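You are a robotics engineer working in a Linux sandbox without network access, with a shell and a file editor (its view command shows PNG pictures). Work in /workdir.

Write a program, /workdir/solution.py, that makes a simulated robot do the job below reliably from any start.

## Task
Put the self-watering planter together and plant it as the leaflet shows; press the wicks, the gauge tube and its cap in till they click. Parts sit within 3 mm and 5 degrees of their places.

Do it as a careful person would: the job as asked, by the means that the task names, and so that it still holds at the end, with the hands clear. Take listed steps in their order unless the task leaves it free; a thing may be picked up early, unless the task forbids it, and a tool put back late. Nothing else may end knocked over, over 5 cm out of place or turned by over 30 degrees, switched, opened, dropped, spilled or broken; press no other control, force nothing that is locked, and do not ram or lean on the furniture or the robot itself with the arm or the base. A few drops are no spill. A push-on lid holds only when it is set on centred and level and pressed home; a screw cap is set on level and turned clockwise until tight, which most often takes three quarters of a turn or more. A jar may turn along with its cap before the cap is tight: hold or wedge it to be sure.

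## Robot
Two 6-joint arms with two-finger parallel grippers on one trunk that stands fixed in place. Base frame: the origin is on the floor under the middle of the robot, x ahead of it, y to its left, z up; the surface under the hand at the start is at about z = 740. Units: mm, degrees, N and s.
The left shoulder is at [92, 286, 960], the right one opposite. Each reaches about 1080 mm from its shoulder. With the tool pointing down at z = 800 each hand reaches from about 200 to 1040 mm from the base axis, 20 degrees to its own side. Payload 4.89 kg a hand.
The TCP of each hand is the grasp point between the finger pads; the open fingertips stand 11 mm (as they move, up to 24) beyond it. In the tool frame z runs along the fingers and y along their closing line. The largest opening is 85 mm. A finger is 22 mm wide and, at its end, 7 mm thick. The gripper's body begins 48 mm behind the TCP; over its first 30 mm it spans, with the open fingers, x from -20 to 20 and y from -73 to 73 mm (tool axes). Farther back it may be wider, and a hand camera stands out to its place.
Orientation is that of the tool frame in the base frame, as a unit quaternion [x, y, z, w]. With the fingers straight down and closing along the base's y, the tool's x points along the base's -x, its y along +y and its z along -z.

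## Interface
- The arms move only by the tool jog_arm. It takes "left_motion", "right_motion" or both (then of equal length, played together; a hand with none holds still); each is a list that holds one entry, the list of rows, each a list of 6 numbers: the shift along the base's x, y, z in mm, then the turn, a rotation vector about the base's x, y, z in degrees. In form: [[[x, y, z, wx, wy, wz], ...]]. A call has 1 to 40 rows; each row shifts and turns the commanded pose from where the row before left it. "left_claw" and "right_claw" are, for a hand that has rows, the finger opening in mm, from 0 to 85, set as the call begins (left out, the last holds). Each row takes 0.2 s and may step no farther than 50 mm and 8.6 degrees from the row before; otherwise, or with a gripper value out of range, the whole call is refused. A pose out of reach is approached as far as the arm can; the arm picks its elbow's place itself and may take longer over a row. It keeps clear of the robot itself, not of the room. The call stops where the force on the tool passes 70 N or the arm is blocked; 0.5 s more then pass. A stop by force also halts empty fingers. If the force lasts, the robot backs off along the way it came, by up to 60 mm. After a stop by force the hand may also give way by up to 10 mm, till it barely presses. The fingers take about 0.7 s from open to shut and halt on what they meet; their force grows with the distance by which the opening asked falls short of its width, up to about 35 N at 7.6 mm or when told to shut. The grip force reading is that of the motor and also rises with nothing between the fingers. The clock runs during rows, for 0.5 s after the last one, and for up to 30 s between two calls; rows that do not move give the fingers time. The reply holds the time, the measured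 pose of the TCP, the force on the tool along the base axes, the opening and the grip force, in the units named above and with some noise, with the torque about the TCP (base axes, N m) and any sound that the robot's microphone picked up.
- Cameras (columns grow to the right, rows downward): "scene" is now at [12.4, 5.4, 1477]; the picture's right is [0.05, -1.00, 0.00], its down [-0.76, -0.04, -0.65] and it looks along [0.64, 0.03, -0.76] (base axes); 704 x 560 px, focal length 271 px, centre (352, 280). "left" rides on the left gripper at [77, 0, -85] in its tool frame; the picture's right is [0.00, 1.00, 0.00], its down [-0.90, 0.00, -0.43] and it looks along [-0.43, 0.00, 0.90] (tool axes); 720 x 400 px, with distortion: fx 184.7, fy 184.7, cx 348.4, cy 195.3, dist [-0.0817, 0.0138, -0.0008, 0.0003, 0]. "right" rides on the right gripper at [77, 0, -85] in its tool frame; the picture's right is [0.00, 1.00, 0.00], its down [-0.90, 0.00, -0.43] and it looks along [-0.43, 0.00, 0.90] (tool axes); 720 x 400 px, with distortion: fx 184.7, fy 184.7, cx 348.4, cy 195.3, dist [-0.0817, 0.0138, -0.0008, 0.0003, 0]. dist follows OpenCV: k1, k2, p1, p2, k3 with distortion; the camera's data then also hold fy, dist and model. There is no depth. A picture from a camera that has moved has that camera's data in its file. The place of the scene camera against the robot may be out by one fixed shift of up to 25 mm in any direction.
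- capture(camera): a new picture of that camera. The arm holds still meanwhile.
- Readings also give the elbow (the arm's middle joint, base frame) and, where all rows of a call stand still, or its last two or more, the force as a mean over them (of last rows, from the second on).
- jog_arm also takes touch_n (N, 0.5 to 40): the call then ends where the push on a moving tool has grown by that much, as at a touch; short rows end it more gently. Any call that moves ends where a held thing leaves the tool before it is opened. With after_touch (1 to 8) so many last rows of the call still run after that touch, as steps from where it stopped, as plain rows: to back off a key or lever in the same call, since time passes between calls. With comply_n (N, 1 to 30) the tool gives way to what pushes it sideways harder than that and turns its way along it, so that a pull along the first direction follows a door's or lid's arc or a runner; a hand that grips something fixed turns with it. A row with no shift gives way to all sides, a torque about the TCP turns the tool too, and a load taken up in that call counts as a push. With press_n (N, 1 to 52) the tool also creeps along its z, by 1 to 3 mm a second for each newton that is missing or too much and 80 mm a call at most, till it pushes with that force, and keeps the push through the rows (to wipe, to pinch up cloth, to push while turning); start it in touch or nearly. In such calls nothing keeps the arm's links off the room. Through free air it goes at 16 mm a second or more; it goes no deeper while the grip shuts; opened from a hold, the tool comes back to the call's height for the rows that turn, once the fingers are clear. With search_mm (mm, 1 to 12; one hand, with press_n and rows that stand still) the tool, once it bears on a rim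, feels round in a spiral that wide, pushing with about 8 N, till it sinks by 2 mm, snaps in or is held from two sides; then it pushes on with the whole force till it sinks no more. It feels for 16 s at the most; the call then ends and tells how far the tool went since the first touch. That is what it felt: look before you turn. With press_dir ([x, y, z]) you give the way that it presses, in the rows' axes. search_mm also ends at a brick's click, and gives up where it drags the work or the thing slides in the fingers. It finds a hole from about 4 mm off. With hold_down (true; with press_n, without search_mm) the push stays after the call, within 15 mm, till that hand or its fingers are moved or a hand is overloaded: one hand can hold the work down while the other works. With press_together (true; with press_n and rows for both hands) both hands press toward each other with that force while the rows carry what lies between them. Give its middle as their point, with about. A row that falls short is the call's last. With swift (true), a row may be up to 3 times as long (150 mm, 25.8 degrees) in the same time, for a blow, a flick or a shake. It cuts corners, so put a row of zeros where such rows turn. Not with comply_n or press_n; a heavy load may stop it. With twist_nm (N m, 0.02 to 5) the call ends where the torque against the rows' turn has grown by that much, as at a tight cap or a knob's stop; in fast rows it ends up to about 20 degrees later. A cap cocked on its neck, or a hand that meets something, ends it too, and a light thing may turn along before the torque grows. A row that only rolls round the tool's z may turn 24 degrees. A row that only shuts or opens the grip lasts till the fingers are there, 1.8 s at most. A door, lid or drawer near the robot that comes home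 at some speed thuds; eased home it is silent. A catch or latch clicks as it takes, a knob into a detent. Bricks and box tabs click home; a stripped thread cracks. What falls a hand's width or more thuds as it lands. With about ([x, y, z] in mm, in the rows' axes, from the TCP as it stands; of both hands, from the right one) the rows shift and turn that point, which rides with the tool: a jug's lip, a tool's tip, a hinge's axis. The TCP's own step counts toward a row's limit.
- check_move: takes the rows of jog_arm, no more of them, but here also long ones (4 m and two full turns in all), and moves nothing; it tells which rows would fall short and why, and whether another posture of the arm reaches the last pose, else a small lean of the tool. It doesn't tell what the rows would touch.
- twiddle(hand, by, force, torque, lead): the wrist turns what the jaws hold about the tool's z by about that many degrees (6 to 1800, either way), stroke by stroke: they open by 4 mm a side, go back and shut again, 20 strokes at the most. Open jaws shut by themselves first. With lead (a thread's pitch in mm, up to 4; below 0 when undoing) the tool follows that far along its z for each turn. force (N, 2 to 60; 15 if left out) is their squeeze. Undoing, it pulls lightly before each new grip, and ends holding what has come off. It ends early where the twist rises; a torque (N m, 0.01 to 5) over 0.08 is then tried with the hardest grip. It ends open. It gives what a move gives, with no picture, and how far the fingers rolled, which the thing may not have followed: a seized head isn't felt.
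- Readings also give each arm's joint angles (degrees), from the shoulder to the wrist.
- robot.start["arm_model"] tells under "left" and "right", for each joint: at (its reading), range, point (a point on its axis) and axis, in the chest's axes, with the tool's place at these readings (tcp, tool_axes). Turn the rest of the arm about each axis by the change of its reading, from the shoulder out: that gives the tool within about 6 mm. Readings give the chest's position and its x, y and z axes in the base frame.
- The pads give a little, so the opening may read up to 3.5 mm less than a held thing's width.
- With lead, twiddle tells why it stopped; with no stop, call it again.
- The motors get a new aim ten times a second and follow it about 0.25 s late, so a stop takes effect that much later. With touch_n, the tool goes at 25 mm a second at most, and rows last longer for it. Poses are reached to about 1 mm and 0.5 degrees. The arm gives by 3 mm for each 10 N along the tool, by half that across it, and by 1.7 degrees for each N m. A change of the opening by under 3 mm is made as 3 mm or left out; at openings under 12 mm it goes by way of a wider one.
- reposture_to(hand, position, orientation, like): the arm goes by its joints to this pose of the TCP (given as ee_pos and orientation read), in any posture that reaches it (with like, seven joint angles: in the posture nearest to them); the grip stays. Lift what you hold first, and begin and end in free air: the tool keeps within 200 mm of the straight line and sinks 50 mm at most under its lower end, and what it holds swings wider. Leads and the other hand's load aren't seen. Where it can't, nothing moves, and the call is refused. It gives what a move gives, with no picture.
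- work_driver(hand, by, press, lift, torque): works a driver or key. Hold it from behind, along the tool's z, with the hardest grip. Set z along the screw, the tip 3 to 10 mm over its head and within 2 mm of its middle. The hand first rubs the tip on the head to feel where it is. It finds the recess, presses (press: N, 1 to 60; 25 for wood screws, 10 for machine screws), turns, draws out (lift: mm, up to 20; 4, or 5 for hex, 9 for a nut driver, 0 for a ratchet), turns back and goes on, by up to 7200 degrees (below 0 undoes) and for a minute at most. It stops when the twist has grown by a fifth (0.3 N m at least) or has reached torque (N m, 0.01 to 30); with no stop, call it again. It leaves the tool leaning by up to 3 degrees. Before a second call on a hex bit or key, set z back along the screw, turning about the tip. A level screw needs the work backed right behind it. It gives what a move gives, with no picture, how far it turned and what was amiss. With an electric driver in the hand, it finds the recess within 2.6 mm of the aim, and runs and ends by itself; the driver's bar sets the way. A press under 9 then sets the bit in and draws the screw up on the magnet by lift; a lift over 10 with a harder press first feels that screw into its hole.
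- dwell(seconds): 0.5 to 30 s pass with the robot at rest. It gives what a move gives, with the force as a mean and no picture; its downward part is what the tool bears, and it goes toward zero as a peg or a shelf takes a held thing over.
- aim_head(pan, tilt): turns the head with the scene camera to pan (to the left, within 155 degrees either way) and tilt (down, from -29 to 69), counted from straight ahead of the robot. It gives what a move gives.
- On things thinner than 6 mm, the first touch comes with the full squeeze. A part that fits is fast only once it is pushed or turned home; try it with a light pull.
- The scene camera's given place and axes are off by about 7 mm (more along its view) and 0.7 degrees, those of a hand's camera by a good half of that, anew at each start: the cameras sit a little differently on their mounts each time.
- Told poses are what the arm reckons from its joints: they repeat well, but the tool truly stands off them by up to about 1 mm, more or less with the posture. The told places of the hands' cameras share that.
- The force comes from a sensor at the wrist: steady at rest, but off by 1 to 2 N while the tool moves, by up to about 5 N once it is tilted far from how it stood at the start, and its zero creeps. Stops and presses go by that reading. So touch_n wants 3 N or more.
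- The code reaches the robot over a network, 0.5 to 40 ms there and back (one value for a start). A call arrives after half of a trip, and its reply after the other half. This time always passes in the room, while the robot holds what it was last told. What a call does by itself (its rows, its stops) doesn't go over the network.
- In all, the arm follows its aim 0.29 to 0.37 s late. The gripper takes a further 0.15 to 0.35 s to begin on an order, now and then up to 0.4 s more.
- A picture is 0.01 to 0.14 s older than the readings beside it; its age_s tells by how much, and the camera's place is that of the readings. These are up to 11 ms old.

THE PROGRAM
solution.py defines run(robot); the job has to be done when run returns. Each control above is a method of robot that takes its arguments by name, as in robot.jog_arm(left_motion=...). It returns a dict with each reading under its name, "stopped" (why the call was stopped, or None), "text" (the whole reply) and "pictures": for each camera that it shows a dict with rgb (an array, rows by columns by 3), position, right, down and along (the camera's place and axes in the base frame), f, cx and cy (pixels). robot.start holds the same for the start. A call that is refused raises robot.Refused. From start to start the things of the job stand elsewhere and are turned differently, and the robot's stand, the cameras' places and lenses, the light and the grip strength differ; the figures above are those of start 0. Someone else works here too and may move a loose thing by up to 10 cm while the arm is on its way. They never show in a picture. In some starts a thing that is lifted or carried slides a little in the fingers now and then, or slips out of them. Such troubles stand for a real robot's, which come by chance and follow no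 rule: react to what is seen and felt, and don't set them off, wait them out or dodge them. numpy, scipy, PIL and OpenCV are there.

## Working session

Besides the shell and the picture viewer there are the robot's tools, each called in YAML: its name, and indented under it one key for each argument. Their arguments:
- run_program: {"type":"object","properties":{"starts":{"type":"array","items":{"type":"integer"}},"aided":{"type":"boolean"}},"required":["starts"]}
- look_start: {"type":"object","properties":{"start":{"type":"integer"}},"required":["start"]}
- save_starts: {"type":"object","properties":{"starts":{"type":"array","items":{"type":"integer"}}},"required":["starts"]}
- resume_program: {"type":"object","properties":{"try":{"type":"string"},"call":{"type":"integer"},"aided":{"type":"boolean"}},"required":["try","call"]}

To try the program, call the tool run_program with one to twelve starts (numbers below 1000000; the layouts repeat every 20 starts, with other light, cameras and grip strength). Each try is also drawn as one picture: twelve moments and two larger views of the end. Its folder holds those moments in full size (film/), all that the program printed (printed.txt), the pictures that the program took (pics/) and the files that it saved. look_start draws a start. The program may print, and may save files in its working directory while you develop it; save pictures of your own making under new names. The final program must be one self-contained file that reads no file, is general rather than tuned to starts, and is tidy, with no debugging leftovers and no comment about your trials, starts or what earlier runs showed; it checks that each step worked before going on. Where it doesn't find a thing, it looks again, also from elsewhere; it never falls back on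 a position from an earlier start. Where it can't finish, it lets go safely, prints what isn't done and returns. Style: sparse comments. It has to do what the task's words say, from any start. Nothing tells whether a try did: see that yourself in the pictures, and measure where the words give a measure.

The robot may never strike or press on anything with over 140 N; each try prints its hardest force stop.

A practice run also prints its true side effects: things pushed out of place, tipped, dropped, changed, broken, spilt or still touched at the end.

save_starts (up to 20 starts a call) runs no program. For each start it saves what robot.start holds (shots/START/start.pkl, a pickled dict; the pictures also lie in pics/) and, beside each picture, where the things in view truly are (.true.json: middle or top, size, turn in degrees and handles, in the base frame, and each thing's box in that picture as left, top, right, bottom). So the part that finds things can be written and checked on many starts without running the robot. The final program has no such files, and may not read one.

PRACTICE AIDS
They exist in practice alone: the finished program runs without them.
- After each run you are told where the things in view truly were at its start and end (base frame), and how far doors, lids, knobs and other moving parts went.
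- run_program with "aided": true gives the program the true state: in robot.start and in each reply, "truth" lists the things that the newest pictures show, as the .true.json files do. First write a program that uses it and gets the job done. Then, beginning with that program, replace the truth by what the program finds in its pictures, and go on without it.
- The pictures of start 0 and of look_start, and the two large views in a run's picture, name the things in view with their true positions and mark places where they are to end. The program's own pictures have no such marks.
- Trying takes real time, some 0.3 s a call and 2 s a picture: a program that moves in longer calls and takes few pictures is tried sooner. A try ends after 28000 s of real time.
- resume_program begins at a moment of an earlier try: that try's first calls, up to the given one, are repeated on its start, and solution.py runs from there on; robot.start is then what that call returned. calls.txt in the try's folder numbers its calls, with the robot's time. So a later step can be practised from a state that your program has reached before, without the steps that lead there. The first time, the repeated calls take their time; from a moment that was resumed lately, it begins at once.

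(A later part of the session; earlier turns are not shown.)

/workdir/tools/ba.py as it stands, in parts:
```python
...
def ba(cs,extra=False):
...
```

run_program:
  starts: [9]
  aided: true

```text
start 9: the program ran to its end; ended at 95 s after 66 calls; force stops 1, the hardest at 70 N; side effects: none; picture: runs/006_start9/film.png
truly, at the start (base frame, mm): stoneware trough middle [595.0, 20.0, 777.0], turned -90.0 degrees; planter deck middle [732.0, 3.0, 752.0], turned -90.0 degrees; gauge float middle [725.0, 345.0, 799.0], turned 180.0 degrees; mesh basket middle [449.0, 178.0, 762.0], turned -43.0 degrees; green shamrock seedling middle [488.0, -50.0, 790.0], turned 102.0 degrees; green plant label middle [673.0, -324.0, 769.0], turned -116.0 degrees; mesh basket middle [506.0, 336.0, 762.0], turned -12.0 degrees; pink cyclamen seedling middle [417.0, -200.0, 792.0], turned -110.0 degrees; pink plant label middle [712.0, -344.0, 769.0], turned -116.0 degrees; mesh basket middle [868.0, 343.0, 762.0], turned 11.0 degrees; purple shamrock seedling middle [497.0, -312.0, 790.0], turned 66.0 degrees; purple plant label middle [748.0, -272.0, 769.0], turned -116.0 degrees; mesh basket middle [640.0, 397.0, 762.0], turned 150.0 degrees; white cyclamen seedling middle [862.0, -307.0, 792.0], turned 111.0 degrees; white plant label middle [708.0, -252.0, 769.0], turned -116.0 degrees; clay wick middle [775.0, 420.0, 764.0], turned 180.0 degrees
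truly, at the end (base frame, mm): stoneware trough middle [595.0, 20.0, 777.0], turned -90.0 degrees; planter deck middle [732.0, 3.0, 752.0], turned -90.0 degrees; gauge float middle [725.0, 345.0, 799.0], turned 180.0 degrees; mesh basket middle [449.0, 178.0, 762.0], turned -43.0 degrees; green shamrock seedling middle [488.0, -50.0, 790.0], turned 102.0 degrees; green plant label middle [673.0, -324.0, 769.0], turned -116.0 degrees; mesh basket middle [506.0, 336.0, 762.0], turned -12.0 degrees; pink cyclamen seedling middle [417.0, -200.0, 792.0], turned -110.0 degrees; pink plant label middle [712.0, -344.0, 769.0], turned -116.0 degrees; mesh basket middle [868.0, 343.0, 762.0], turned 11.0 degrees; purple shamrock seedling middle [497.0, -312.0, 790.0], turned 66.0 degrees; purple plant label middle [748.0, -272.0, 769.0], turned -116.0 degrees; mesh basket middle [640.0, 397.0, 762.0], turned 150.0 degrees; white cyclamen seedling middle [862.0, -307.0, 792.0], turned 111.0 degrees; white plant label middle [708.0, -252.0, 769.0], turned -116.0 degrees; clay wick middle [775.0, 420.0, 764.0], turned 180.0 degrees
  0.3] [0.5, -0.8, 0.5] stopped in row 14 (right hand): the force on the tool changed by as much as was asked; the commanded pose now lies on the row's line, as far along as the tool got
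1.7210674285888672
rest 79.2 [400.5, -400.6, 764.1] [-0.1 -0.2  0.3] [0.4, -0.9, 0.6] None
push 80.4 [400.5, -400.6, 763.9] [-0.1 -0.1  0.3] [-0.2, -0.4, 6.5] None
push 81.6 [400.5, -400.6, 763.9] [-0.1 -0.1  0.3] [-1.1, -0.1, 10.1] None
push 82.8 [400.5, -400.6, 763.9] [-0.1 -0.1  0.3] [-1.3, -0.1, 13.1] None
up10 84.0 [400.1, -400.2, 769.2] [-0.1 -0.2  0.3] [-0.1, -0.3, -0.1] None
press 92.2 [400.4, -400.6, 764.2] [-0.1 -0.2  0.3] [0.2, -0.6, 0.0] stopped in row 5 (right hand): the force on the tool passed its limit at 70 N (the readings are from after the stop); the commanded pose is now the measured one
time_s: 92.2
left_ee_pos: [450.2, 400.2, 1050.3]
left_orientation: [0.0, 1.0, 0.004, 0.002]
left_wrist_force: [-0.7, -1.3, 0.9]
left_mean force: [-0.26, -0.93, 0.93]
left_moment: [0.19, -0.1, -0.02]
left_finger_gap: 0.0
left_gripper_force: 27.8
left_joint angles: [-16.9, -16.2, 0.0, 117.4, 101.6, 90.4, -16.9]
left_elbow: [-51.0, 379.0, 1367.9]
right_ee_pos: [400.4, -400.6, 764.2]
right_orientation: [-0.003, 1.0, -0.001, 0.002]
right_wrist_force: [0.2, -0.6, 0.0]
right_mean force: [0.31, -0.32, 1.59]
right_moment: [0.09, 0.03, 0.0]
right_finger_gap: 0.0
right_gripper_force: 28.6
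right_joint angles: [-19.9, 11.5, 0.0, 149.5, 161.2, 90.0, -20.3]
right_elbow: [142.0, -442.0, 1375.9]
right joints allow a turn about the tool's z of: [190.0, -150.0]
chest position: [0.2, -0.1, 960.0]
chest axes: [[1.0, 0.0, -0.0001], [0.0, 1.0, 0.0], [0.0001, 0.0, 1.0]]
head pan, tilt: [3.9, 50.4]
stops so far: 1, the hardest at 70 N
stopped in row 5 (right hand): the force on the tool passed its limit at 70 N (the readings are from after the stop); the commanded pose is now the measured one ['stopped', 'text', 'time_s', 'left_ee_pos', 'left_orientation', 'left_wrist_force', 'left_mean force', 'left_moment', 'left_finger_gap', 'left_gripper_force', 'left_joint angles', 'left_elbow', 'right_ee_pos', 'right_orientation', 'right_wrist_force', 'right_mean force', 'right_moment', 'right_finger_gap', 'right_gripper_force', 'right_joint angles', 'right_elbow', "right joints allow a turn about the tool's z of", 'chest position', 'chest axes', 'head pan, tilt', 'stops so far', 'stopped in row 5 (right hand)', 'truth', 'pictures']
rest 93.4 [400.3, -400.7, 764.1] [-0.1 -0.2  0.3] [-0.1, -0.1, 0.1] None
```

```bash
cd /workdir; grep -v -E "^(chest|head|left_(elb|joint|ori)|right_(elb|joint|ori))" runs/006_start9/printed.txt | cut -c1-200 | head -80
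```

```text
a 4.2 [370.3, 29.8, 899.8] [-0.1 -0.2  0. ] [-0.5, -0.3, 1.4] None
dz2 5.2 [370.1, 30.0, 897.9] [-0.1 -0.2  0. ] [-0.2, 0.0, 1.1] None
dz2 6.2 [370.2, 30.0, 895.8] [-0.1 -0.2  0. ] [-0.3, 0.0, 0.7] None
dz2 7.2 [370.3, 29.9, 894.0] [-0.1 -0.2  0. ] [-0.4, -0.7, 0.7] None
dz2 8.2 [370.0, 30.1, 891.8] [-0.1 -0.2  0. ] [-0.9, -0.4, 1.5] None
dz2 9.2 [370.3, 29.9, 890.0] [-0.1 -0.2  0. ] [-0.6, -0.5, 0.8] None
dz2 10.2 [370.2, 29.7, 887.9] [-0.1 -0.2  0. ] [-0.6, -0.8, 1.1] None
dz10 12.0 [370.2, 30.0, 878.0] [-0.1 -0.2  0. ] [-0.7, 0.3, 1.5] None
dz10 13.8 [370.2, 29.6, 867.8] [-0.1 -0.2  0. ] [-0.6, -0.9, 0.9] None
dz10 15.6 [370.4, 29.7, 858.3] [-0.1 -0.2  0. ] [-1.1, -0.7, 1.0] None
dx1.2 16.6 [371.5, 30.0, 858.6] [-0.1 -0.2  0. ] [-0.9, -0.2, 1.1] None
dx1.2 17.6 [372.4, 29.9, 858.3] [-0.1 -0.2  0. ] [-1.0, 0.1, 1.2] None
dx1.2 18.6 [373.2, 30.0, 858.3] [-0.1 -0.2  0. ] [-1.0, 0.2, 1.1] None
dy.4 19.8 [373.3, 30.0, 858.2] [-0.1 -0.2  0. ] [-0.3, 0.0, 1.2] None
dy.4 20.9 [373.4, 31.0, 858.3] [-0.1 -0.2  0. ] [-0.4, 0.0, 1.3] None
dy.4 22.1 [373.5, 30.9, 858.2] [-0.1 -0.2  0. ] [-0.1, -0.4, 0.7] None
dy.4 23.3 [373.4, 30.9, 858.2] [-0.1 -0.2  0. ] [-0.7, -0.2, 0.6] None
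hover 26.7 [370.4, 30.0, 775.1] [0.1 0.  0. ] [-1.5, -0.2, 1.4] None
touch 30.0 [370.6, 29.9, 763.7] [0.1 0.  0. ] [0.0, -0.2, 1.1] stopped in row 14 (left hand): the force on the tool changed by as much as was asked; the commanded pose now lies on the row's line, as f
1.736715316772461
time_s: 30.0
left_ee_pos: [370.6, 29.9, 763.7]
left_wrist_force: [0.0, -0.2, 1.1]
left_moment: [0.01, -0.01, 0.01]
left_finger_gap: 0.0
left_gripper_force: 27.5
right_ee_pos: [583.3, -177.3, 1088.7]
right_wrist_force: [0.1, -0.4, 0.5]
right_moment: [0.05, 0.02, -0.01]
right_finger_gap: 85.1
right_gripper_force: 0.1
left joints allow a turn about the tool's z of: [210.0, -130.0]
stopped in row 14 (left hand): the force on the tool changed by as much as was asked; the commanded pose now lies on the row's line, as far along as the tool got
rest 31.2 [370.6, 29.9, 763.8] [0.1 0.  0. ] [-0.2, 0.1, 0.9] None
push 32.4 [370.6, 29.9, 763.7] [0.1 0.  0. ] [-0.5, 0.3, 3.8] None
push 33.6 [370.6, 29.9, 763.7] [0.1 0.  0. ] [-1.7, 1.4, 9.0] None
push 34.8 [370.6, 29.9, 763.7] [0.1 0.  0. ] [-2.2, 1.6, 11.8] None
up10 36.0 [370.7, 29.8, 768.7] [0.1 0.  0. ] [-0.7, 0.4, -0.3] None
hover 42.3 [400.0, 399.9, 774.8] [ 0.5 -0.2  0. ] [-0.4, -0.5, 1.1] None
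touch 45.5 [400.6, 399.8, 763.6] [ 0.5 -0.2  0. ] [-1.1, -0.9, 0.6] stopped in row 13 (left hand): the force on the tool changed by as much as was asked; the commanded pose now lies on the row's line,
1.6551806926727295
rest 46.7 [400.6, 399.9, 763.6] [ 0.5 -0.2  0. ] [-1.1, -0.8, 0.7] None
push 47.9 [400.7, 399.9, 763.6] [ 0.5 -0.2  0. ] [-1.3, -0.9, 3.3] None
push 49.1 [400.7, 399.9, 763.5] [ 0.5 -0.1  0. ] [-2.4, -1.1, 10.1] None
push 50.3 [400.7, 399.9, 763.5] [ 0.5 -0.1  0. ] [-3.1, -1.4, 12.9] None
up10 51.5 [400.1, 399.8, 769.4] [ 0.5 -0.2  0. ] [-1.2, 0.5, 0.0] None
hover 59.0 [369.5, -29.7, 775.3] [ 0.3  0.2 -0.1] [0.2, -0.2, 0.3] None
touch 62.4 [370.0, -30.0, 763.9] [ 0.3  0.2 -0.1] [0.1, -0.4, 0.7] stopped in row 14 (right hand): the force on the tool changed by as much as was asked; the commanded pose now lies on the row's line,
1.6764450073242188
rest 63.6 [370.0, -29.9, 763.9] [ 0.3  0.2 -0.1] [-0.1, -0.3, 0.3] None
push 64.8 [370.0, -29.9, 763.8] [ 0.3  0.2 -0.1] [-0.3, -0.8, 2.9] None
push 66.0 [369.9, -29.9, 763.8] [ 0.2  0.1 -0.1] [-1.7, -1.8, 8.2] None
push 67.2 [369.9, -29.9, 763.8] [ 0.2  0.1 -0.1] [-2.3, -2.2, 11.2] None
up10 68.4 [369.6, -29.7, 769.4] [ 0.3  0.2 -0.1] [-0.1, -0.5, 0.1] None
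hover 74.8 [399.9, -400.5, 775.3] [-0.1 -0.2  0.3] [0.1, -0.3, 0.1] None
touch 78.0 [400.5, -400.6, 764.0] [-0.1 -0.2  0.3] [0.5, -0.8, 0.5] stopped in row 14 (right hand): the force on the tool changed by as much as was asked; the commanded pose now lies on the row's line
1.7210674285888672
rest 79.2 [400.5, -400.6, 764.1] [-0.1 -0.2  0.3] [0.4, -0.9, 0.6] None
push 80.4 [400.5, -400.6, 763.9] [-0.1 -0.1  0.3] [-0.2, -0.4, 6.5] None
push 81.6 [400.5, -400.6, 763.9] [-0.1 -0.1  0.3] [-1.1, -0.1, 10.1] None
push 82.8 [400.5, -400.6, 763.9] [-0.1 -0.1  0.3] [-1.3, -0.1, 13.1] None
up10 84.0 [400.1, -400.2, 769.2] [-0.1 -0.2  0.3] [-0.1, -0.3, -0.1] None
press 92.2 [400.4, -400.6, 764.2] [-0.1 -0.2  0.3] [0.2, -0.6, 0.0] stopped in row 5 (right hand): the force on the tool passed its limit at 70 N (the readings are from after the stop); the commanded 
time_s: 92.2
left_ee_pos: [450.2, 400.2, 1050.3]
left_wrist_force: [-0.7, -1.3, 0.9]
left_mean force: [-0.26, -0.93, 0.93]
left_moment: [0.19, -0.1, -0.02]
left_finger_gap: 0.0
left_gripper_force: 27.8
right_ee_pos: [400.4, -400.6, 764.2]
right_wrist_force: [0.2, -0.6, 0.0]
right_mean force: [0.31, -0.32, 1.59]
right_moment: [0.09, 0.03, 0.0]
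right_finger_gap: 0.0
right_gripper_force: 28.6
right joints allow a turn about the tool's z of: [190.0, -150.0]
stops so far: 1, the hardest at 70 N
stopped in row 5 (right hand): the force on the tool passed its limit at 70 N (the readings are from after the stop); the commanded pose is now the measured one ['stopped', 'text', 'time_s', 'left_ee_
rest 93.4 [400.3, -400.7, 764.1] [-0.1 -0.2  0.3] [-0.1, -0.1, 0.1] None
```

```bash
cd /workdir
mkdir -p src; cat > src/a_head.py <<'E'
"""Assembles and plants the self-watering planter in the order of its leaflet.

Each hand camera is calibrated on its own gripper's outline. Things are found by
matching their known shapes against several pictures, and measured again from close
by before each grasp. Units: mm, degrees, N.
"""
import cv2
import numpy as np
from scipy.spatial.transform import Rotation as Rot

TABLE = 740.0
UP = np.array([0.0, 0.0, 1.0])
DOWN = Rot.from_quat([0, 1, 0, 0])
STILL = [0.0] * 6


class Trouble(Exception):
    """A step did not work."""


def unit(v):
    v = np.asarray(v, float)
    return v / (np.linalg.norm(v, axis=-1, keepdims=True) + 1e-12)


def wrap(angle):
    return (angle + 180) % 360 - 180


def spin(rotvec):
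    return Rot.from_rotvec(np.asarray(rotvec, float), degrees=True).as_matrix()


def swing(a, b):
    """The smallest turn, as a rotation vector, that takes direction a to b."""
    axis = np.cross(a, b)
    return unit(axis) * np.degrees(np.arctan2(np.linalg.norm(axis), np.dot(a, b)))


def heading(angle):
    return np.array([np.cos(np.radians(angle)), np.sin(np.radians(angle)), 0.0])


class Pose:
    def __init__(self, p=(0, 0, 0), R=np.eye(3)):
        self.p = np.array(p, float)
        self.R = np.array(R, float)

    def __call__(self, points):
        return np.asarray(points, float) @ self.R.T + self.p

    def __mul__(self, other):
        return Pose(self(other.p), self.R @ other.R)

    def inv(self):
        return Pose(-self.R.T @ self.p, self.R.T)

    def moved(self, shift):
        return Pose(self.p + shift, self.R)

    def raised(self, dz):
        return self.moved(UP * dz)

    def turned(self, rotvec):
        return Pose(self.p, spin(rotvec) @ self.R)

    def at_height(self, z):
        return self.raised(z - self.p[2])

    @property
    def z(self):
        return self.R[:, 2]

    @property
    def yaw(self):
        return np.degrees(np.arctan2(self.R[1, 0], self.R[0, 0]))

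    @property
    def tilt(self):
        return np.degrees(np.arccos(np.clip(self.R[2, 2], -1, 1)))


def flat(x, y, yaw=0.0, z=TABLE):
    return Pose([x, y, z], spin([0, 0, yaw]))


def tool_pose(p, yaw=0.0, lean=(0, 0, 0)):
    """Fingers down, the camera looking toward yaw; lean is a turn added to that."""
    return Pose(p, spin(lean) @ spin([0, 0, yaw]) @ DOWN.as_matrix())


def apart(a, b):
    return np.linalg.norm(a.p[:2] - b.p[:2])


def turn_between(a, b):
    return Rot.from_matrix(b.R @ a.R.T).as_rotvec(degrees=True)
E
cat > /tmp/survey.py <<'E'
import pickle
class H:
    def __init__(s,robot,side):
        s.r=robot;s.side=side;s.last=robot.start;s.aim=s.pose()
    def pose(s): return Pose(s.last[s.side+'_ee_pos'],Rot.from_quat(s.last[s.side+'_orientation']).as_matrix())
    def rows(s,T,n):
        return [list(map(float,np.r_[T.p-s.aim.p,turn_between(s.aim,T)]/n))]*n
    def go(s,T,still=3):
        n=int(max(1,np.linalg.norm(T.p-s.aim.p)/45+1,np.linalg.norm(turn_between(s.aim,T))/8+1))
        s.last=s.r.jog_arm(**{s.side+'_motion':[s.rows(T,n)+[STILL]*still]}); s.aim=T
        if s.last['stopped']: print(s.last['stopped'])
def run(robot):
    hs={k:H(robot,k) for k in('left','right')}; log=[]
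    hs['right'].go(tool_pose([430,-470,1080]),0)
    for k,sg in (('left',1),('right',-1)):
        h=hs[k]
        for x,y,z,yaw,lean in [(470,330,1000,0,0),(670,330,1000,0,0),(860,380,1000,0,0),(770,70,1000,0,0),(620,100,980,-90,0),(560,60,960,0,-25),(560,90,980,90,0),(470,60,980,0,0)]:
            h.go(tool_pose([x,sg*y,z],sg*yaw,[0,lean,0]))
            p=robot.capture(camera=k)['pictures'][k]; p={a:b for a,b in p.items() if a!='rgb'}
            log.append((k,p,h.last[k+'_ee_pos'],h.last[k+'_orientation'],h.last[k+'_joint angles']))
        if sg>0: h.go(tool_pose([430,sg*470,1080]),0)
    pickle.dump(log,open('log.pkl','wb'))
E
cat src/a_head.py /tmp/survey.py > solution.py
```

```text
(no output)
```

run_program:
  starts: [0,1,2,3,4,5,6,7,8,9]
  aided: true

```text
start 0: the program ran to its end; ended at 55 s after 34 calls; force stops 0; side effects: none; picture: runs/007_start0/film.png
truly, at the start (base frame, mm): stoneware trough middle [645.0, 70.0, 777.0], turned -90.0 degrees; planter deck middle [779.0, 97.0, 752.0], turned -89.0 degrees; gauge float middle [775.0, 395.0, 799.0], turned 180.0 degrees; mesh basket middle [533.0, 134.0, 762.0], turned 77.0 degrees; green shamrock seedling middle [595.0, -191.0, 790.0], turned -29.0 degrees; green plant label middle [781.0, -298.0, 769.0], turned -61.0 degrees; mesh basket middle [588.0, 318.0, 762.0], turned 172.0 degrees; pink cyclamen seedling middle [577.0, -267.0, 792.0], turned -165.0 degrees; pink plant label middle [820.0, -277.0, 769.0], turned -61.0 degrees; mesh basket middle [690.0, 363.0, 762.0], turned 29.0 degrees; purple shamrock seedling middle [471.0, -200.0, 790.0], turned 85.0 degrees; purple plant label middle [781.0, -207.0, 769.0], turned -61.0 degrees; mesh basket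 middle [955.0, 343.0, 762.0], turned 85.0 degrees; white cyclamen seedling middle [416.0, 25.0, 792.0], turned 166.0 degrees; white plant label middle [742.0, -229.0, 769.0], turned -61.0 degrees; clay wick middle [655.0, 436.0, 746.0], turned 44.0 degrees
truly, at the end (base frame, mm): stoneware trough middle [645.0, 70.0, 777.0], turned -90.0 degrees; planter deck middle [779.0, 97.0, 752.0], turned -89.0 degrees; gauge float middle [775.0, 395.0, 799.0], turned 180.0 degrees; mesh basket middle [533.0, 134.0, 762.0], turned 77.0 degrees; green shamrock seedling middle [595.0, -191.0, 790.0], turned -29.0 degrees; green plant label middle [781.0, -298.0, 769.0], turned -61.0 degrees; mesh basket middle [588.0, 318.0, 762.0], turned 172.0 degrees; pink cyclamen seedling middle [577.0, -267.0, 792.0], turned -165.0 degrees; pink plant label middle [820.0, -277.0, 769.0], turned -61.0 degrees; mesh basket middle [690.0, 363.0, 762.0], turned 29.0 degrees; purple shamrock seedling middle [471.0, -200.0, 790.0], turned 85.0 degrees; purple plant label middle [781.0, -207.0, 769.0], turned -61.0 degrees; mesh basket middle [955.0, 343.0, 762.0], turned 85.0 degrees; white cyclamen seedling middle [416.0, 25.0, 792.0], turned 166.0 degrees; white plant label middle [742.0, -229.0, 769.0], turned -61.0 degrees; clay wick middle [655.0, 436.0, 746.0], turned 44.0 degrees
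stopped in row 10 (right hand): the arm was blocked (forearm on something outside); the commanded pose is now the measured one

start 1: the program ran to its end; ended at 53 s after 34 calls; force stops 0; side effects: none; picture: runs/007_start1/film.png
truly, at the start (base frame, mm): stoneware trough middle [579.0, 26.0, 777.0], turned 138.0 degrees; planter deck middle [834.0, 11.0, 752.0], turned -89.0 degrees; gauge float middle [824.0, 350.0, 799.0], turned 180.0 degrees; mesh basket middle [552.0, 279.0, 762.0], turned -99.0 degrees; green shamrock seedling middle [681.0, -241.0, 790.0], turned 86.0 degrees; green plant label middle [826.0, -370.0, 769.0], turned -99.0 degrees; mesh basket middle [456.0, 348.0, 762.0], turned 67.0 degrees; pink cyclamen seedling middle [1016.0, -333.0, 792.0], turned -82.0 degrees; pink plant label middle [869.0, -377.0, 769.0], turned -99.0 degrees; mesh basket middle [725.0, 246.0, 762.0], turned 170.0 degrees; purple shamrock seedling middle [636.0, -346.0, 790.0], turned 161.0 degrees; purple plant label middle [882.0, -298.0, 769.0], turned -99.0 degrees; mesh basket middle [720.0, 386.0, 762.0], turned -152.0 degrees; white cyclamen seedling middle [486.0, -359.0, 792.0], turned -142.0 degrees; white plant label middle [838.0, -291.0, 769.0], turned -99.0 degrees; clay wick middle [875.0, 424.0, 764.0], turned 180.0 degrees
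truly, at the end (base frame, mm): stoneware trough middle [579.0, 26.0, 777.0], turned 138.0 degrees; planter deck middle [834.0, 11.0, 752.0], turned -89.0 degrees; gauge float middle [824.0, 350.0, 799.0], turned 180.0 degrees; mesh basket middle [552.0, 279.0, 762.0], turned -99.0 degrees; green shamrock seedling middle [681.0, -241.0, 790.0], turned 86.0 degrees; green plant label middle [826.0, -370.0, 769.0], turned -99.0 degrees; mesh basket middle [456.0, 348.0, 762.0], turned 67.0 degrees; pink cyclamen seedling middle [1016.0, -333.0, 792.0], turned -82.0 degrees; pink plant label middle [869.0, -377.0, 769.0], turned -99.0 degrees; mesh basket middle [725.0, 246.0, 762.0], turned 170.0 degrees; purple shamrock seedling middle [636.0, -346.0, 790.0], turned 161.0 degrees; purple plant label middle [882.0, -298.0, 769.0], turned -99.0 degrees; mesh basket middle [720.0, 386.0, 762.0], turned -152.0 degrees; white cyclamen seedling middle [486.0, -359.0, 792.0], turned -142.0 degrees; white plant label middle [838.0, -291.0, 769.0], turned -99.0 degrees; clay wick middle [1037.0, 271.0, 746.0], turned -36.0 degrees

start 2: the program ran to its end; ended at 55 s after 34 calls; force stops 0; side effects: none; picture: runs/007_start2/film.png
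truly, at the start (base frame, mm): stoneware trough middle [607.0, 91.0, 777.0], turned 94.0 degrees; planter deck middle [751.0, 78.0, 752.0], turned -89.0 degrees; gauge float middle [775.0, 395.0, 799.0], turned 180.0 degrees; mesh basket middle [534.0, 453.0, 762.0], turned 122.0 degrees; green shamrock seedling middle [526.0, -162.0, 790.0], turned 152.0 degrees; green plant label middle [727.0, -241.0, 769.0], turned -111.0 degrees; mesh basket middle [513.0, 356.0, 762.0], turned 34.0 degrees; pink cyclamen seedling middle [565.0, -292.0, 792.0], turned 80.0 degrees; pink plant label middle [768.0, -257.0, 769.0], turned -111.0 degrees; mesh basket middle [657.0, 357.0, 762.0], turned -174.0 degrees; purple shamrock seedling middle [622.0, -218.0, 790.0], turned 46.0 degrees; purple plant label middle [797.0, -182.0, 769.0], turned -111.0 degrees; mesh basket middle [645.0, 449.0, 762.0], turned 164.0 degrees; white cyclamen seedling middle [959.0, -249.0, 792.0], turned 180.0 degrees; white plant label middle [756.0, -167.0, 769.0], turned -111.0 degrees; clay wick middle [825.0, 470.0, 764.0], turned 180.0 degrees
truly, at the end (base frame, mm): stoneware trough middle [607.0, 91.0, 777.0], turned 94.0 degrees; planter deck middle [751.0, 78.0, 752.0], turned -89.0 degrees; gauge float middle [775.0, 395.0, 799.0], turned 180.0 degrees; mesh basket middle [534.0, 453.0, 762.0], turned 122.0 degrees; green shamrock seedling middle [526.0, -162.0, 790.0], turned 152.0 degrees; green plant label middle [727.0, -241.0, 769.0], turned -111.0 degrees; mesh basket middle [513.0, 356.0, 762.0], turned 34.0 degrees; pink cyclamen seedling middle [565.0, -292.0, 792.0], turned 80.0 degrees; pink plant label middle [768.0, -257.0, 769.0], turned -111.0 degrees; mesh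 basket middle [657.0, 357.0, 762.0], turned -174.0 degrees; purple shamrock seedling middle [622.0, -218.0, 790.0], turned 46.0 degrees; purple plant label middle [797.0, -182.0, 769.0], turned -111.0 degrees; mesh basket middle [645.0, 449.0, 762.0], turned 164.0 degrees; white plant label middle [756.0, -167.0, 769.0], turned -111.0 degrees; clay wick middle [884.0, 399.0, 746.0], turned 176.0 degrees; clay wick middle [723.0, 443.0, 746.0], turned -12.0 degrees
stopped in row 10 (right hand): the arm was blocked; the commanded pose is now the measured one

start 3: the program ran to its end; ended at 54 s after 34 calls; force stops 0; side effects: none; picture: runs/007_start3/film.png
truly, at the start (base frame, mm): stoneware trough middle [470.0, -12.0, 777.0], turned -133.0 degrees; planter deck middle [737.0, 20.0, 752.0], turned -90.0 degrees; gauge float middle [730.0, 357.0, 799.0], turned -176.0 degrees; mesh basket middle [508.0, 369.0, 762.0], turned 35.0 degrees; green shamrock seedling middle [508.0, -336.0, 790.0], turned 78.0 degrees; green plant label middle [675.0, -363.0, 769.0], turned -97.0 degrees; mesh basket middle [856.0, 373.0, 762.0], turned -2.0 degrees; pink cyclamen seedling middle [486.0, -246.0, 792.0], turned -126.0 degrees; pink plant label middle [719.0, -369.0, 769.0], turned -97.0 degrees; mesh basket middle [627.0, 239.0, 762.0], turned 17.0 degrees; purple shamrock seedling middle [593.0, -304.0, 790.0], turned 163.0 degrees; purple plant label middle [729.0, -289.0, 769.0], turned -97.0 degrees; mesh basket middle [519.0, 242.0, 762.0], turned 60.0 degrees; white cyclamen seedling middle [859.0, -269.0, 792.0], turned 25.0 degrees; white plant label middle [685.0, -284.0, 769.0], turned -97.0 degrees; clay wick middle [775.0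, 435.0, 764.0], turned -176.0 degrees
truly, at the end (base frame, mm): stoneware trough middle [470.0, -12.0, 777.0], turned -133.0 degrees; planter deck middle [737.0, 20.0, 752.0], turned -90.0 degrees; gauge float middle [730.0, 357.0, 799.0], turned -176.0 degrees; mesh basket middle [508.0, 369.0, 762.0], turned 35.0 degrees; green shamrock seedling middle [508.0, -336.0, 790.0], turned 78.0 degrees; green plant label middle [675.0, -363.0, 769.0], turned -97.0 degrees; mesh basket middle [856.0, 373.0, 762.0], turned -2.0 degrees; pink cyclamen seedling middle [486.0, -246.0, 792.0], turned -126.0 degrees; pink plant label middle [719.0, -369.0, 769.0], turned -97.0 degrees; mesh basket middle [627.0, 239.0, 762.0], turned 17.0 degrees; purple shamrock seedling middle [593.0, -304.0, 790.0], turned 163.0 degrees; purple plant label middle [729.0, -289.0, 769.0], turned -97.0 degrees; mesh basket middle [519.0, 242.0, 762.0], turned 60.0 degrees; white cyclamen seedling middle [859.0, -269.0, 792.0], turned 25.0 degrees; white plant label middle [685.0, -284.0, 769.0], turned -97.0 degrees; clay wick middle [775.0, 435.0, 764.0], turned -176.0 degrees

start 4: the program ran to its end; ended at 54 s after 34 calls; force stops 0; side effects: none; picture: runs/007_start4/film.png
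truly, at the start (base frame, mm): stoneware trough middle [464.0, 145.0, 777.0], turned 179.0 degrees; planter deck middle [462.0, -90.0, 752.0], turned 1.0 degrees; gauge float middle [722.0, 353.0, 799.0], turned 179.0 degrees; mesh basket middle [872.0, 419.0, 762.0], turned -110.0 degrees; green shamrock seedling middle [677.0, -277.0, 790.0], turned 55.0 degrees; green plant label middle [786.0, -336.0, 769.0], turned -104.0 degrees; mesh basket middle [703.0, -10.0, 762.0], turned 0.0 degrees; pink cyclamen seedling middle [584.0, -208.0, 792.0], turned 152.0 degrees; pink plant label middle [828.0, -347.0, 769.0], turned -104.0 degrees; mesh basket middle [418.0, 277.0, 762.0], turned 0.0 degrees; purple shamrock seedling middle [600.0, -319.0, 790.0], turned -128.0 degrees; purple plant label middle [848.0, -269.0, 769.0], turned -104.0 degrees; mesh basket middle [639.0, 314.0, 762.0], turned -174.0 degrees; white cyclamen seedling middle [422.0, -271.0, 792.0], turned 10.0 degrees; white plant label middle [805.0, -258.0, 769.0], turned -104.0 degrees; clay wick middle [773.0, 427.0, 764.0], turned 179.0 degrees
truly, at the end (base frame, mm): stoneware trough middle [464.0, 145.0, 777.0], turned 179.0 degrees; planter deck middle [462.0, -90.0, 752.0], turned 1.0 degrees; gauge float middle [722.0, 353.0, 799.0], turned 179.0 degrees; mesh basket middle [872.0, 419.0, 762.0], turned -110.0 degrees; green shamrock seedling middle [677.0, -277.0, 790.0], turned 55.0 degrees; green plant label middle [786.0, -336.0, 769.0], turned -104.0 degrees; mesh basket middle [703.0, -10.0, 762.0], turned 0.0 degrees; pink cyclamen seedling middle [584.0, -208.0, 792.0], turned 152.0 degrees; pink plant label middle [828.0, -347.0, 769.0], turned -104.0 degrees; mesh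 basket middle [418.0, 277.0, 762.0], turned 0.0 degrees; purple shamrock seedling middle [600.0, -319.0, 790.0], turned -128.0 degrees; purple plant label middle [848.0, -269.0, 769.0], turned -104.0 degrees; mesh basket middle [639.0, 314.0, 762.0], turned -174.0 degrees; white cyclamen seedling middle [422.0, -271.0, 792.0], turned 10.0 degrees; white plant label middle [805.0, -258.0, 769.0], turned -104.0 degrees; clay wick middle [773.0, 427.0, 764.0], turned 179.0 degrees

start 5: the program ran to its end; ended at 54 s after 34 calls; force stops 0; side effects: none; picture: runs/007_start5/film.png
truly, at the start (base frame, mm): stoneware trough middle [658.0, -10.0, 777.0], turned -89.0 degrees; planter deck middle [787.0, -30.0, 752.0], turned -90.0 degrees; gauge float middle [775.0, 295.0, 799.0], turned 180.0 degrees; mesh basket middle [625.0, 243.0, 762.0], turned -3.0 degrees; green shamrock seedling middle [520.0, -133.0, 790.0], turned -120.0 degrees; green plant label middle [802.0, -381.0, 769.0], turned -82.0 degrees; mesh basket middle [479.0, 306.0, 762.0], turned 168.0 degrees; pink cyclamen seedling middle [634.0, -322.0, 792.0], turned 68.0 degrees; pink plant label middle [846.0, -374.0, 769.0], turned -82.0 degrees; mesh basket middle [915.0, 284.0, 762.0], turned -165.0 degrees; purple shamrock seedling middle [435.0, -359.0, 790.0], turned -50.0 degrees; purple plant label middle [834.0, -295.0, 769.0], turned -82.0 degrees; mesh basket middle [491.0, 3.0, 762.0], turned 17.0 degrees; white cyclamen seedling middle [700.0, -395.0, 792.0], turned -166.0 degrees; white plant label middle [791.0, -301.0, 769.0], turned -82.0 degrees; clay wick middle [825.0, 370.0, 764.0], turned 180.0 degrees
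truly, at the end (base frame, mm): stoneware trough middle [658.0, -10.0, 777.0], turned -89.0 degrees; planter deck middle [787.0, -30.0, 752.0], turned -90.0 degrees; gauge float middle [775.0, 295.0, 799.0], turned 180.0 degrees; mesh basket middle [625.0, 243.0, 762.0], turned -3.0 degrees; green shamrock seedling middle [520.0, -133.0, 790.0], turned -120.0 degrees; green plant label middle [802.0, -381.0, 769.0], turned -82.0 degrees; mesh basket middle [479.0, 306.0, 762.0], turned 168.0 degrees; pink cyclamen seedling middle [634.0, -322.0, 792.0], turned 68.0 degrees; pink plant label middle [846.0, -374.0, 769.0], turned -82.0 degrees; mesh basket middle [915.0, 284.0, 762.0], turned -165.0 degrees; purple shamrock seedling middle [435.0, -359.0, 790.0], turned -50.0 degrees; purple plant label middle [834.0, -295.0, 769.0], turned -82.0 degrees; mesh basket middle [491.0, 3.0, 762.0], turned 17.0 degrees; white cyclamen seedling middle [700.0, -395.0, 792.0], turned -166.0 degrees; white plant label middle [791.0, -301.0, 769.0], turned -82.0 degrees; clay wick middle [922.0, 207.0, 746.0], turned 136.0 degrees

start 6: the program ran to its end; ended at 54 s after 34 calls; force stops 0; side effects: none; picture: runs/007_start6/film.png
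truly, at the start (base frame, mm): stoneware trough middle [514.0, -45.0, 777.0], turned 171.0 degrees; planter deck middle [787.0, 20.0, 752.0], turned -90.0 degrees; gauge float middle [809.0, 335.0, 799.0], turned -154.0 degrees; mesh basket middle [562.0, 324.0, 762.0], turned -63.0 degrees; green shamrock seedling middle [723.0, -229.0, 790.0], turned -174.0 degrees; green plant label middle [814.0, -352.0, 769.0], turned -94.0 degrees; mesh basket middle [660.0, 114.0, 762.0], turned -13.0 degrees; pink cyclamen seedling middle [486.0, -341.0, 792.0], turned -33.0 degrees; pink plant label middle [858.0, -355.0, 769.0], turned -94.0 degrees; mesh basket middle [459.0, 308.0, 762.0], turned 127.0 degrees; purple shamrock seedling middle [633.0, -233.0, 790.0], turned 61.0 degrees; purple plant label middle [863.0, -275.0, 769.0], turned -94.0 degrees; mesh basket middle [670.0, 324.0, 762.0], turned 171.0 degrees; white cyclamen seedling middle [665.0, -335.0, 792.0], turned 119.0 degrees; white plant label middle [819.0, -272.0, 769.0], turned -94.0 degrees; clay wick middle [822.0, 424.0, 764.0], turned -154.0 degrees
truly, at the end (base frame, mm): stoneware trough middle [514.0, -45.0, 777.0], turned 171.0 degrees; planter deck middle [787.0, 20.0, 752.0], turned -90.0 degrees; gauge float middle [809.0, 335.0, 799.0], turned -154.0 degrees; mesh basket middle [562.0, 324.0, 762.0], turned -63.0 degrees; green shamrock seedling middle [723.0, -229.0, 790.0], turned -174.0 degrees; green plant label middle [814.0, -352.0, 769.0], turned -94.0 degrees; mesh basket middle [660.0, 114.0, 762.0], turned -13.0 degrees; pink cyclamen seedling middle [486.0, -341.0, 792.0], turned -33.0 degrees; mesh basket middle [459.0, 308.0, 762.0], turned 127.0 degrees; purple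 shamrock seedling middle [633.0, -233.0, 790.0], turned 61.0 degrees; purple plant label middle [863.0, -275.0, 769.0], turned -94.0 degrees; mesh basket middle [670.0, 324.0, 762.0], turned 171.0 degrees; white cyclamen seedling middle [665.0, -335.0, 792.0], turned 119.0 degrees; white plant label middle [819.0, -272.0, 769.0], turned -94.0 degrees; clay wick middle [474.0, 181.0, 746.0], turned -146.0 degrees; clay wick middle [530.0, 155.0, 746.0], turned -8.0 degrees

start 7: the program ran to its end; ended at 56 s after 34 calls; force stops 0; side effects: none; picture: runs/007_start7/film.png
truly, at the start (base frame, mm): stoneware trough middle [651.0, 45.0, 777.0], turned -87.0 degrees; planter deck middle [787.0, 70.0, 752.0], turned -90.0 degrees; gauge float middle [720.0, 408.0, 799.0], turned 177.0 degrees; mesh basket middle [497.0, 236.0, 762.0], turned 172.0 degrees; green shamrock seedling middle [547.0, -326.0, 790.0], turned 88.0 degrees; green plant label middle [774.0, -284.0, 769.0], turned -92.0 degrees; mesh basket middle [588.0, 369.0, 762.0], turned 114.0 degrees; pink cyclamen seedling middle [480.0, 27.0, 792.0], turned -95.0 degrees; pink plant label middle [818.0, -285.0, 769.0], turned -92.0 degrees; mesh basket middle [468.0, 135.0, 762.0], turned -17.0 degrees; purple shamrock seedling middle [467.0, -130.0, 790.0], turned -131.0 degrees; purple plant label middle [821.0, -205.0, 769.0], turned -92.0 degrees; mesh basket middle [386.0, 320.0, 762.0], turned 61.0 degrees; white cyclamen seedling middle [714.0, -297.0, 792.0], turned -179.0 degrees; white plant label middle [777.0, -204.0, 769.0], turned -92.0 degrees; clay wick middle [774.0, 480.0, 764.0], turned 177.0 degrees
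truly, at the end (base frame, mm): stoneware trough middle [651.0, 45.0, 777.0], turned -87.0 degrees; planter deck middle [787.0, 70.0, 752.0], turned -90.0 degrees; gauge float middle [720.0, 408.0, 799.0], turned 177.0 degrees; mesh basket middle [497.0, 236.0, 762.0], turned 172.0 degrees; green shamrock seedling middle [547.0, -326.0, 790.0], turned 88.0 degrees; green plant label middle [774.0, -284.0, 769.0], turned -92.0 degrees; mesh basket middle [588.0, 369.0, 762.0], turned 114.0 degrees; pink cyclamen seedling middle [480.0, 27.0, 792.0], turned -95.0 degrees; pink plant label middle [818.0, -285.0, 769.0], turned -92.0 degrees; mesh basket middle [468.0, 135.0, 762.0], turned -17.0 degrees; purple shamrock seedling middle [467.0, -130.0, 790.0], turned -131.0 degrees; purple plant label middle [821.0, -205.0, 769.0], turned -92.0 degrees; mesh basket middle [386.0, 320.0, 762.0], turned 61.0 degrees; white cyclamen seedling middle [714.0, -297.0, 792.0], turned -179.0 degrees; white plant label middle [777.0, -204.0, 769.0], turned -92.0 degrees; clay wick middle [774.0, 480.0, 764.0], turned 177.0 degrees
stopped in row 9 (right hand): the arm was blocked (forearm on something outside); the commanded pose is now the measured one

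start 8: the program ran to its end; ended at 53 s after 34 calls; force stops 0; side effects: none; picture: runs/007_start8/film.png
truly, at the start (base frame, mm): stoneware trough middle [702.0, 22.0, 777.0], turned -92.0 degrees; planter deck middle [835.0, 11.0, 752.0], turned -89.0 degrees; gauge float middle [820.0, 354.0, 799.0], turned 173.0 degrees; mesh basket middle [496.0, 293.0, 762.0], turned -128.0 degrees; green shamrock seedling middle [971.0, -243.0, 790.0], turned -157.0 degrees; green plant label middle [842.0, -327.0, 769.0], turned -92.0 degrees; mesh basket middle [495.0, 87.0, 762.0], turned -97.0 degrees; pink cyclamen seedling middle [583.0, -187.0, 792.0], turned -94.0 degrees; pink plant label middle [886.0, -329.0, 769.0], turned -92.0 degrees; mesh basket middle [710.0, 267.0, 762.0], turned 177.0 degrees; purple shamrock seedling middle [651.0, -299.0, 790.0], turned -80.0 degrees; purple plant label middle [889.0, -249.0, 769.0], turned -92.0 degrees; mesh basket middle [705.0, 355.0, 762.0], turned 93.0 degrees; white cyclamen seedling middle [751.0, -362.0, 792.0], turned -14.0 degrees; white plant label middle [845.0, -247.0, 769.0], turned -92.0 degrees; clay wick middle [878.0, 423.0, 764.0], turned 173.0 degrees
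truly, at the end (base frame, mm): stoneware trough middle [702.0, 22.0, 777.0], turned -92.0 degrees; planter deck middle [835.0, 11.0, 752.0], turned -89.0 degrees; gauge float middle [820.0, 354.0, 799.0], turned 173.0 degrees; mesh basket middle [496.0, 293.0, 762.0], turned -128.0 degrees; green shamrock seedling middle [971.0, -243.0, 790.0], turned -157.0 degrees; mesh basket middle [495.0, 87.0, 762.0], turned -97.0 degrees; pink cyclamen seedling middle [583.0, -187.0, 792.0], turned -94.0 degrees; mesh basket middle [710.0, 267.0, 762.0], turned 177.0 degrees; purple shamrock seedling middle [651.0, -299.0, 790.0], turned -80.0 degrees; purple plant label middle [889.0, -249.0, 769.0], turned -92.0 degrees; mesh basket middle [705.0, 355.0, 762.0], turned 93.0 degrees; white cyclamen seedling middle [751.0, -362.0, 792.0], turned -14.0 degrees; white plant label middle [845.0, -247.0, 769.0], turned -92.0 degrees; clay wick middle [1054.0, 343.0, 746.0], turned -48.0 degrees; clay wick middle [1010.0, 264.0, 746.0], turned 21.0 degrees; gauge tube middle [826.0, 414.0, 802.0], turned 173.0 degrees

start 9: the program ran to its end; ended at 52 s after 34 calls; force stops 0; side effects: none; picture: runs/007_start9/film.png
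truly, at the start (base frame, mm): stoneware trough middle [595.0, 20.0, 777.0], turned -90.0 degrees; planter deck middle [732.0, 3.0, 752.0], turned -90.0 degrees; gauge float middle [725.0, 345.0, 799.0], turned 180.0 degrees; mesh basket middle [449.0, 178.0, 762.0], turned -43.0 degrees; green shamrock seedling middle [488.0, -50.0, 790.0], turned 102.0 degrees; green plant label middle [673.0, -324.0, 769.0], turned -116.0 degrees; mesh basket middle [506.0, 336.0, 762.0], turned -12.0 degrees; pink cyclamen seedling middle [417.0, -200.0, 792.0], turned -110.0 degrees; pink plant label middle [712.0, -344.0, 769.0], turned -116.0 degrees; mesh basket middle [868.0, 343.0, 762.0], turned 11.0 degrees; purple shamrock seedling middle [497.0, -312.0, 790.0], turned 66.0 degrees; purple plant label middle [748.0, -272.0, 769.0], turned -116.0 degrees; mesh basket middle [640.0, 397.0, 762.0], turned 150.0 degrees; white cyclamen seedling middle [862.0, -307.0, 792.0], turned 111.0 degrees; white plant label middle [708.0, -252.0, 769.0], turned -116.0 degrees; clay wick middle [775.0, 420.0, 764.0], turned 180.0 degrees
truly, at the end (base frame, mm): stoneware trough middle [595.0, 20.0, 777.0], turned -90.0 degrees; planter deck middle [732.0, 3.0, 752.0], turned -90.0 degrees; gauge float middle [725.0, 345.0, 799.0], turned 180.0 degrees; mesh basket middle [449.0, 178.0, 762.0], turned -43.0 degrees; green shamrock seedling middle [488.0, -50.0, 790.0], turned 102.0 degrees; green plant label middle [673.0, -324.0, 769.0], turned -116.0 degrees; mesh basket middle [506.0, 336.0, 762.0], turned -12.0 degrees; pink cyclamen seedling middle [417.0, -200.0, 792.0], turned -110.0 degrees; pink plant label middle [712.0, -344.0, 769.0], turned -116.0 degrees; mesh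 basket middle [868.0, 343.0, 762.0], turned 11.0 degrees; purple shamrock seedling middle [497.0, -312.0, 790.0], turned 66.0 degrees; purple plant label middle [748.0, -272.0, 769.0], turned -116.0 degrees; mesh basket middle [640.0, 397.0, 762.0], turned 150.0 degrees; white cyclamen seedling middle [862.0, -307.0, 792.0], turned 111.0 degrees; white plant label middle [708.0, -252.0, 769.0], turned -116.0 degrees; clay wick middle [775.0, 420.0, 764.0], turned 180.0 degrees
```

```bash
ls /workdir/runs
```

```text
002_start1
003_start9
004_start9
005_start3
005_start9
006_start9
007_start0
007_start1
007_start2
007_start3
007_start4
007_start5
007_start6
007_start7
007_start8
007_start9
```

```bash
cd /workdir; sed -i 's/\[430,-470,1080\]/[420,-340,1080]/' /tmp/survey.py; cat src/a_head.py /tmp/survey.py > solution.py
python3 -c "
from PIL import Image
Image.open('runs/007_start0/film.png').crop((0,0,1280,400)).save('v/a.png')"
```

```text
(no output)
```

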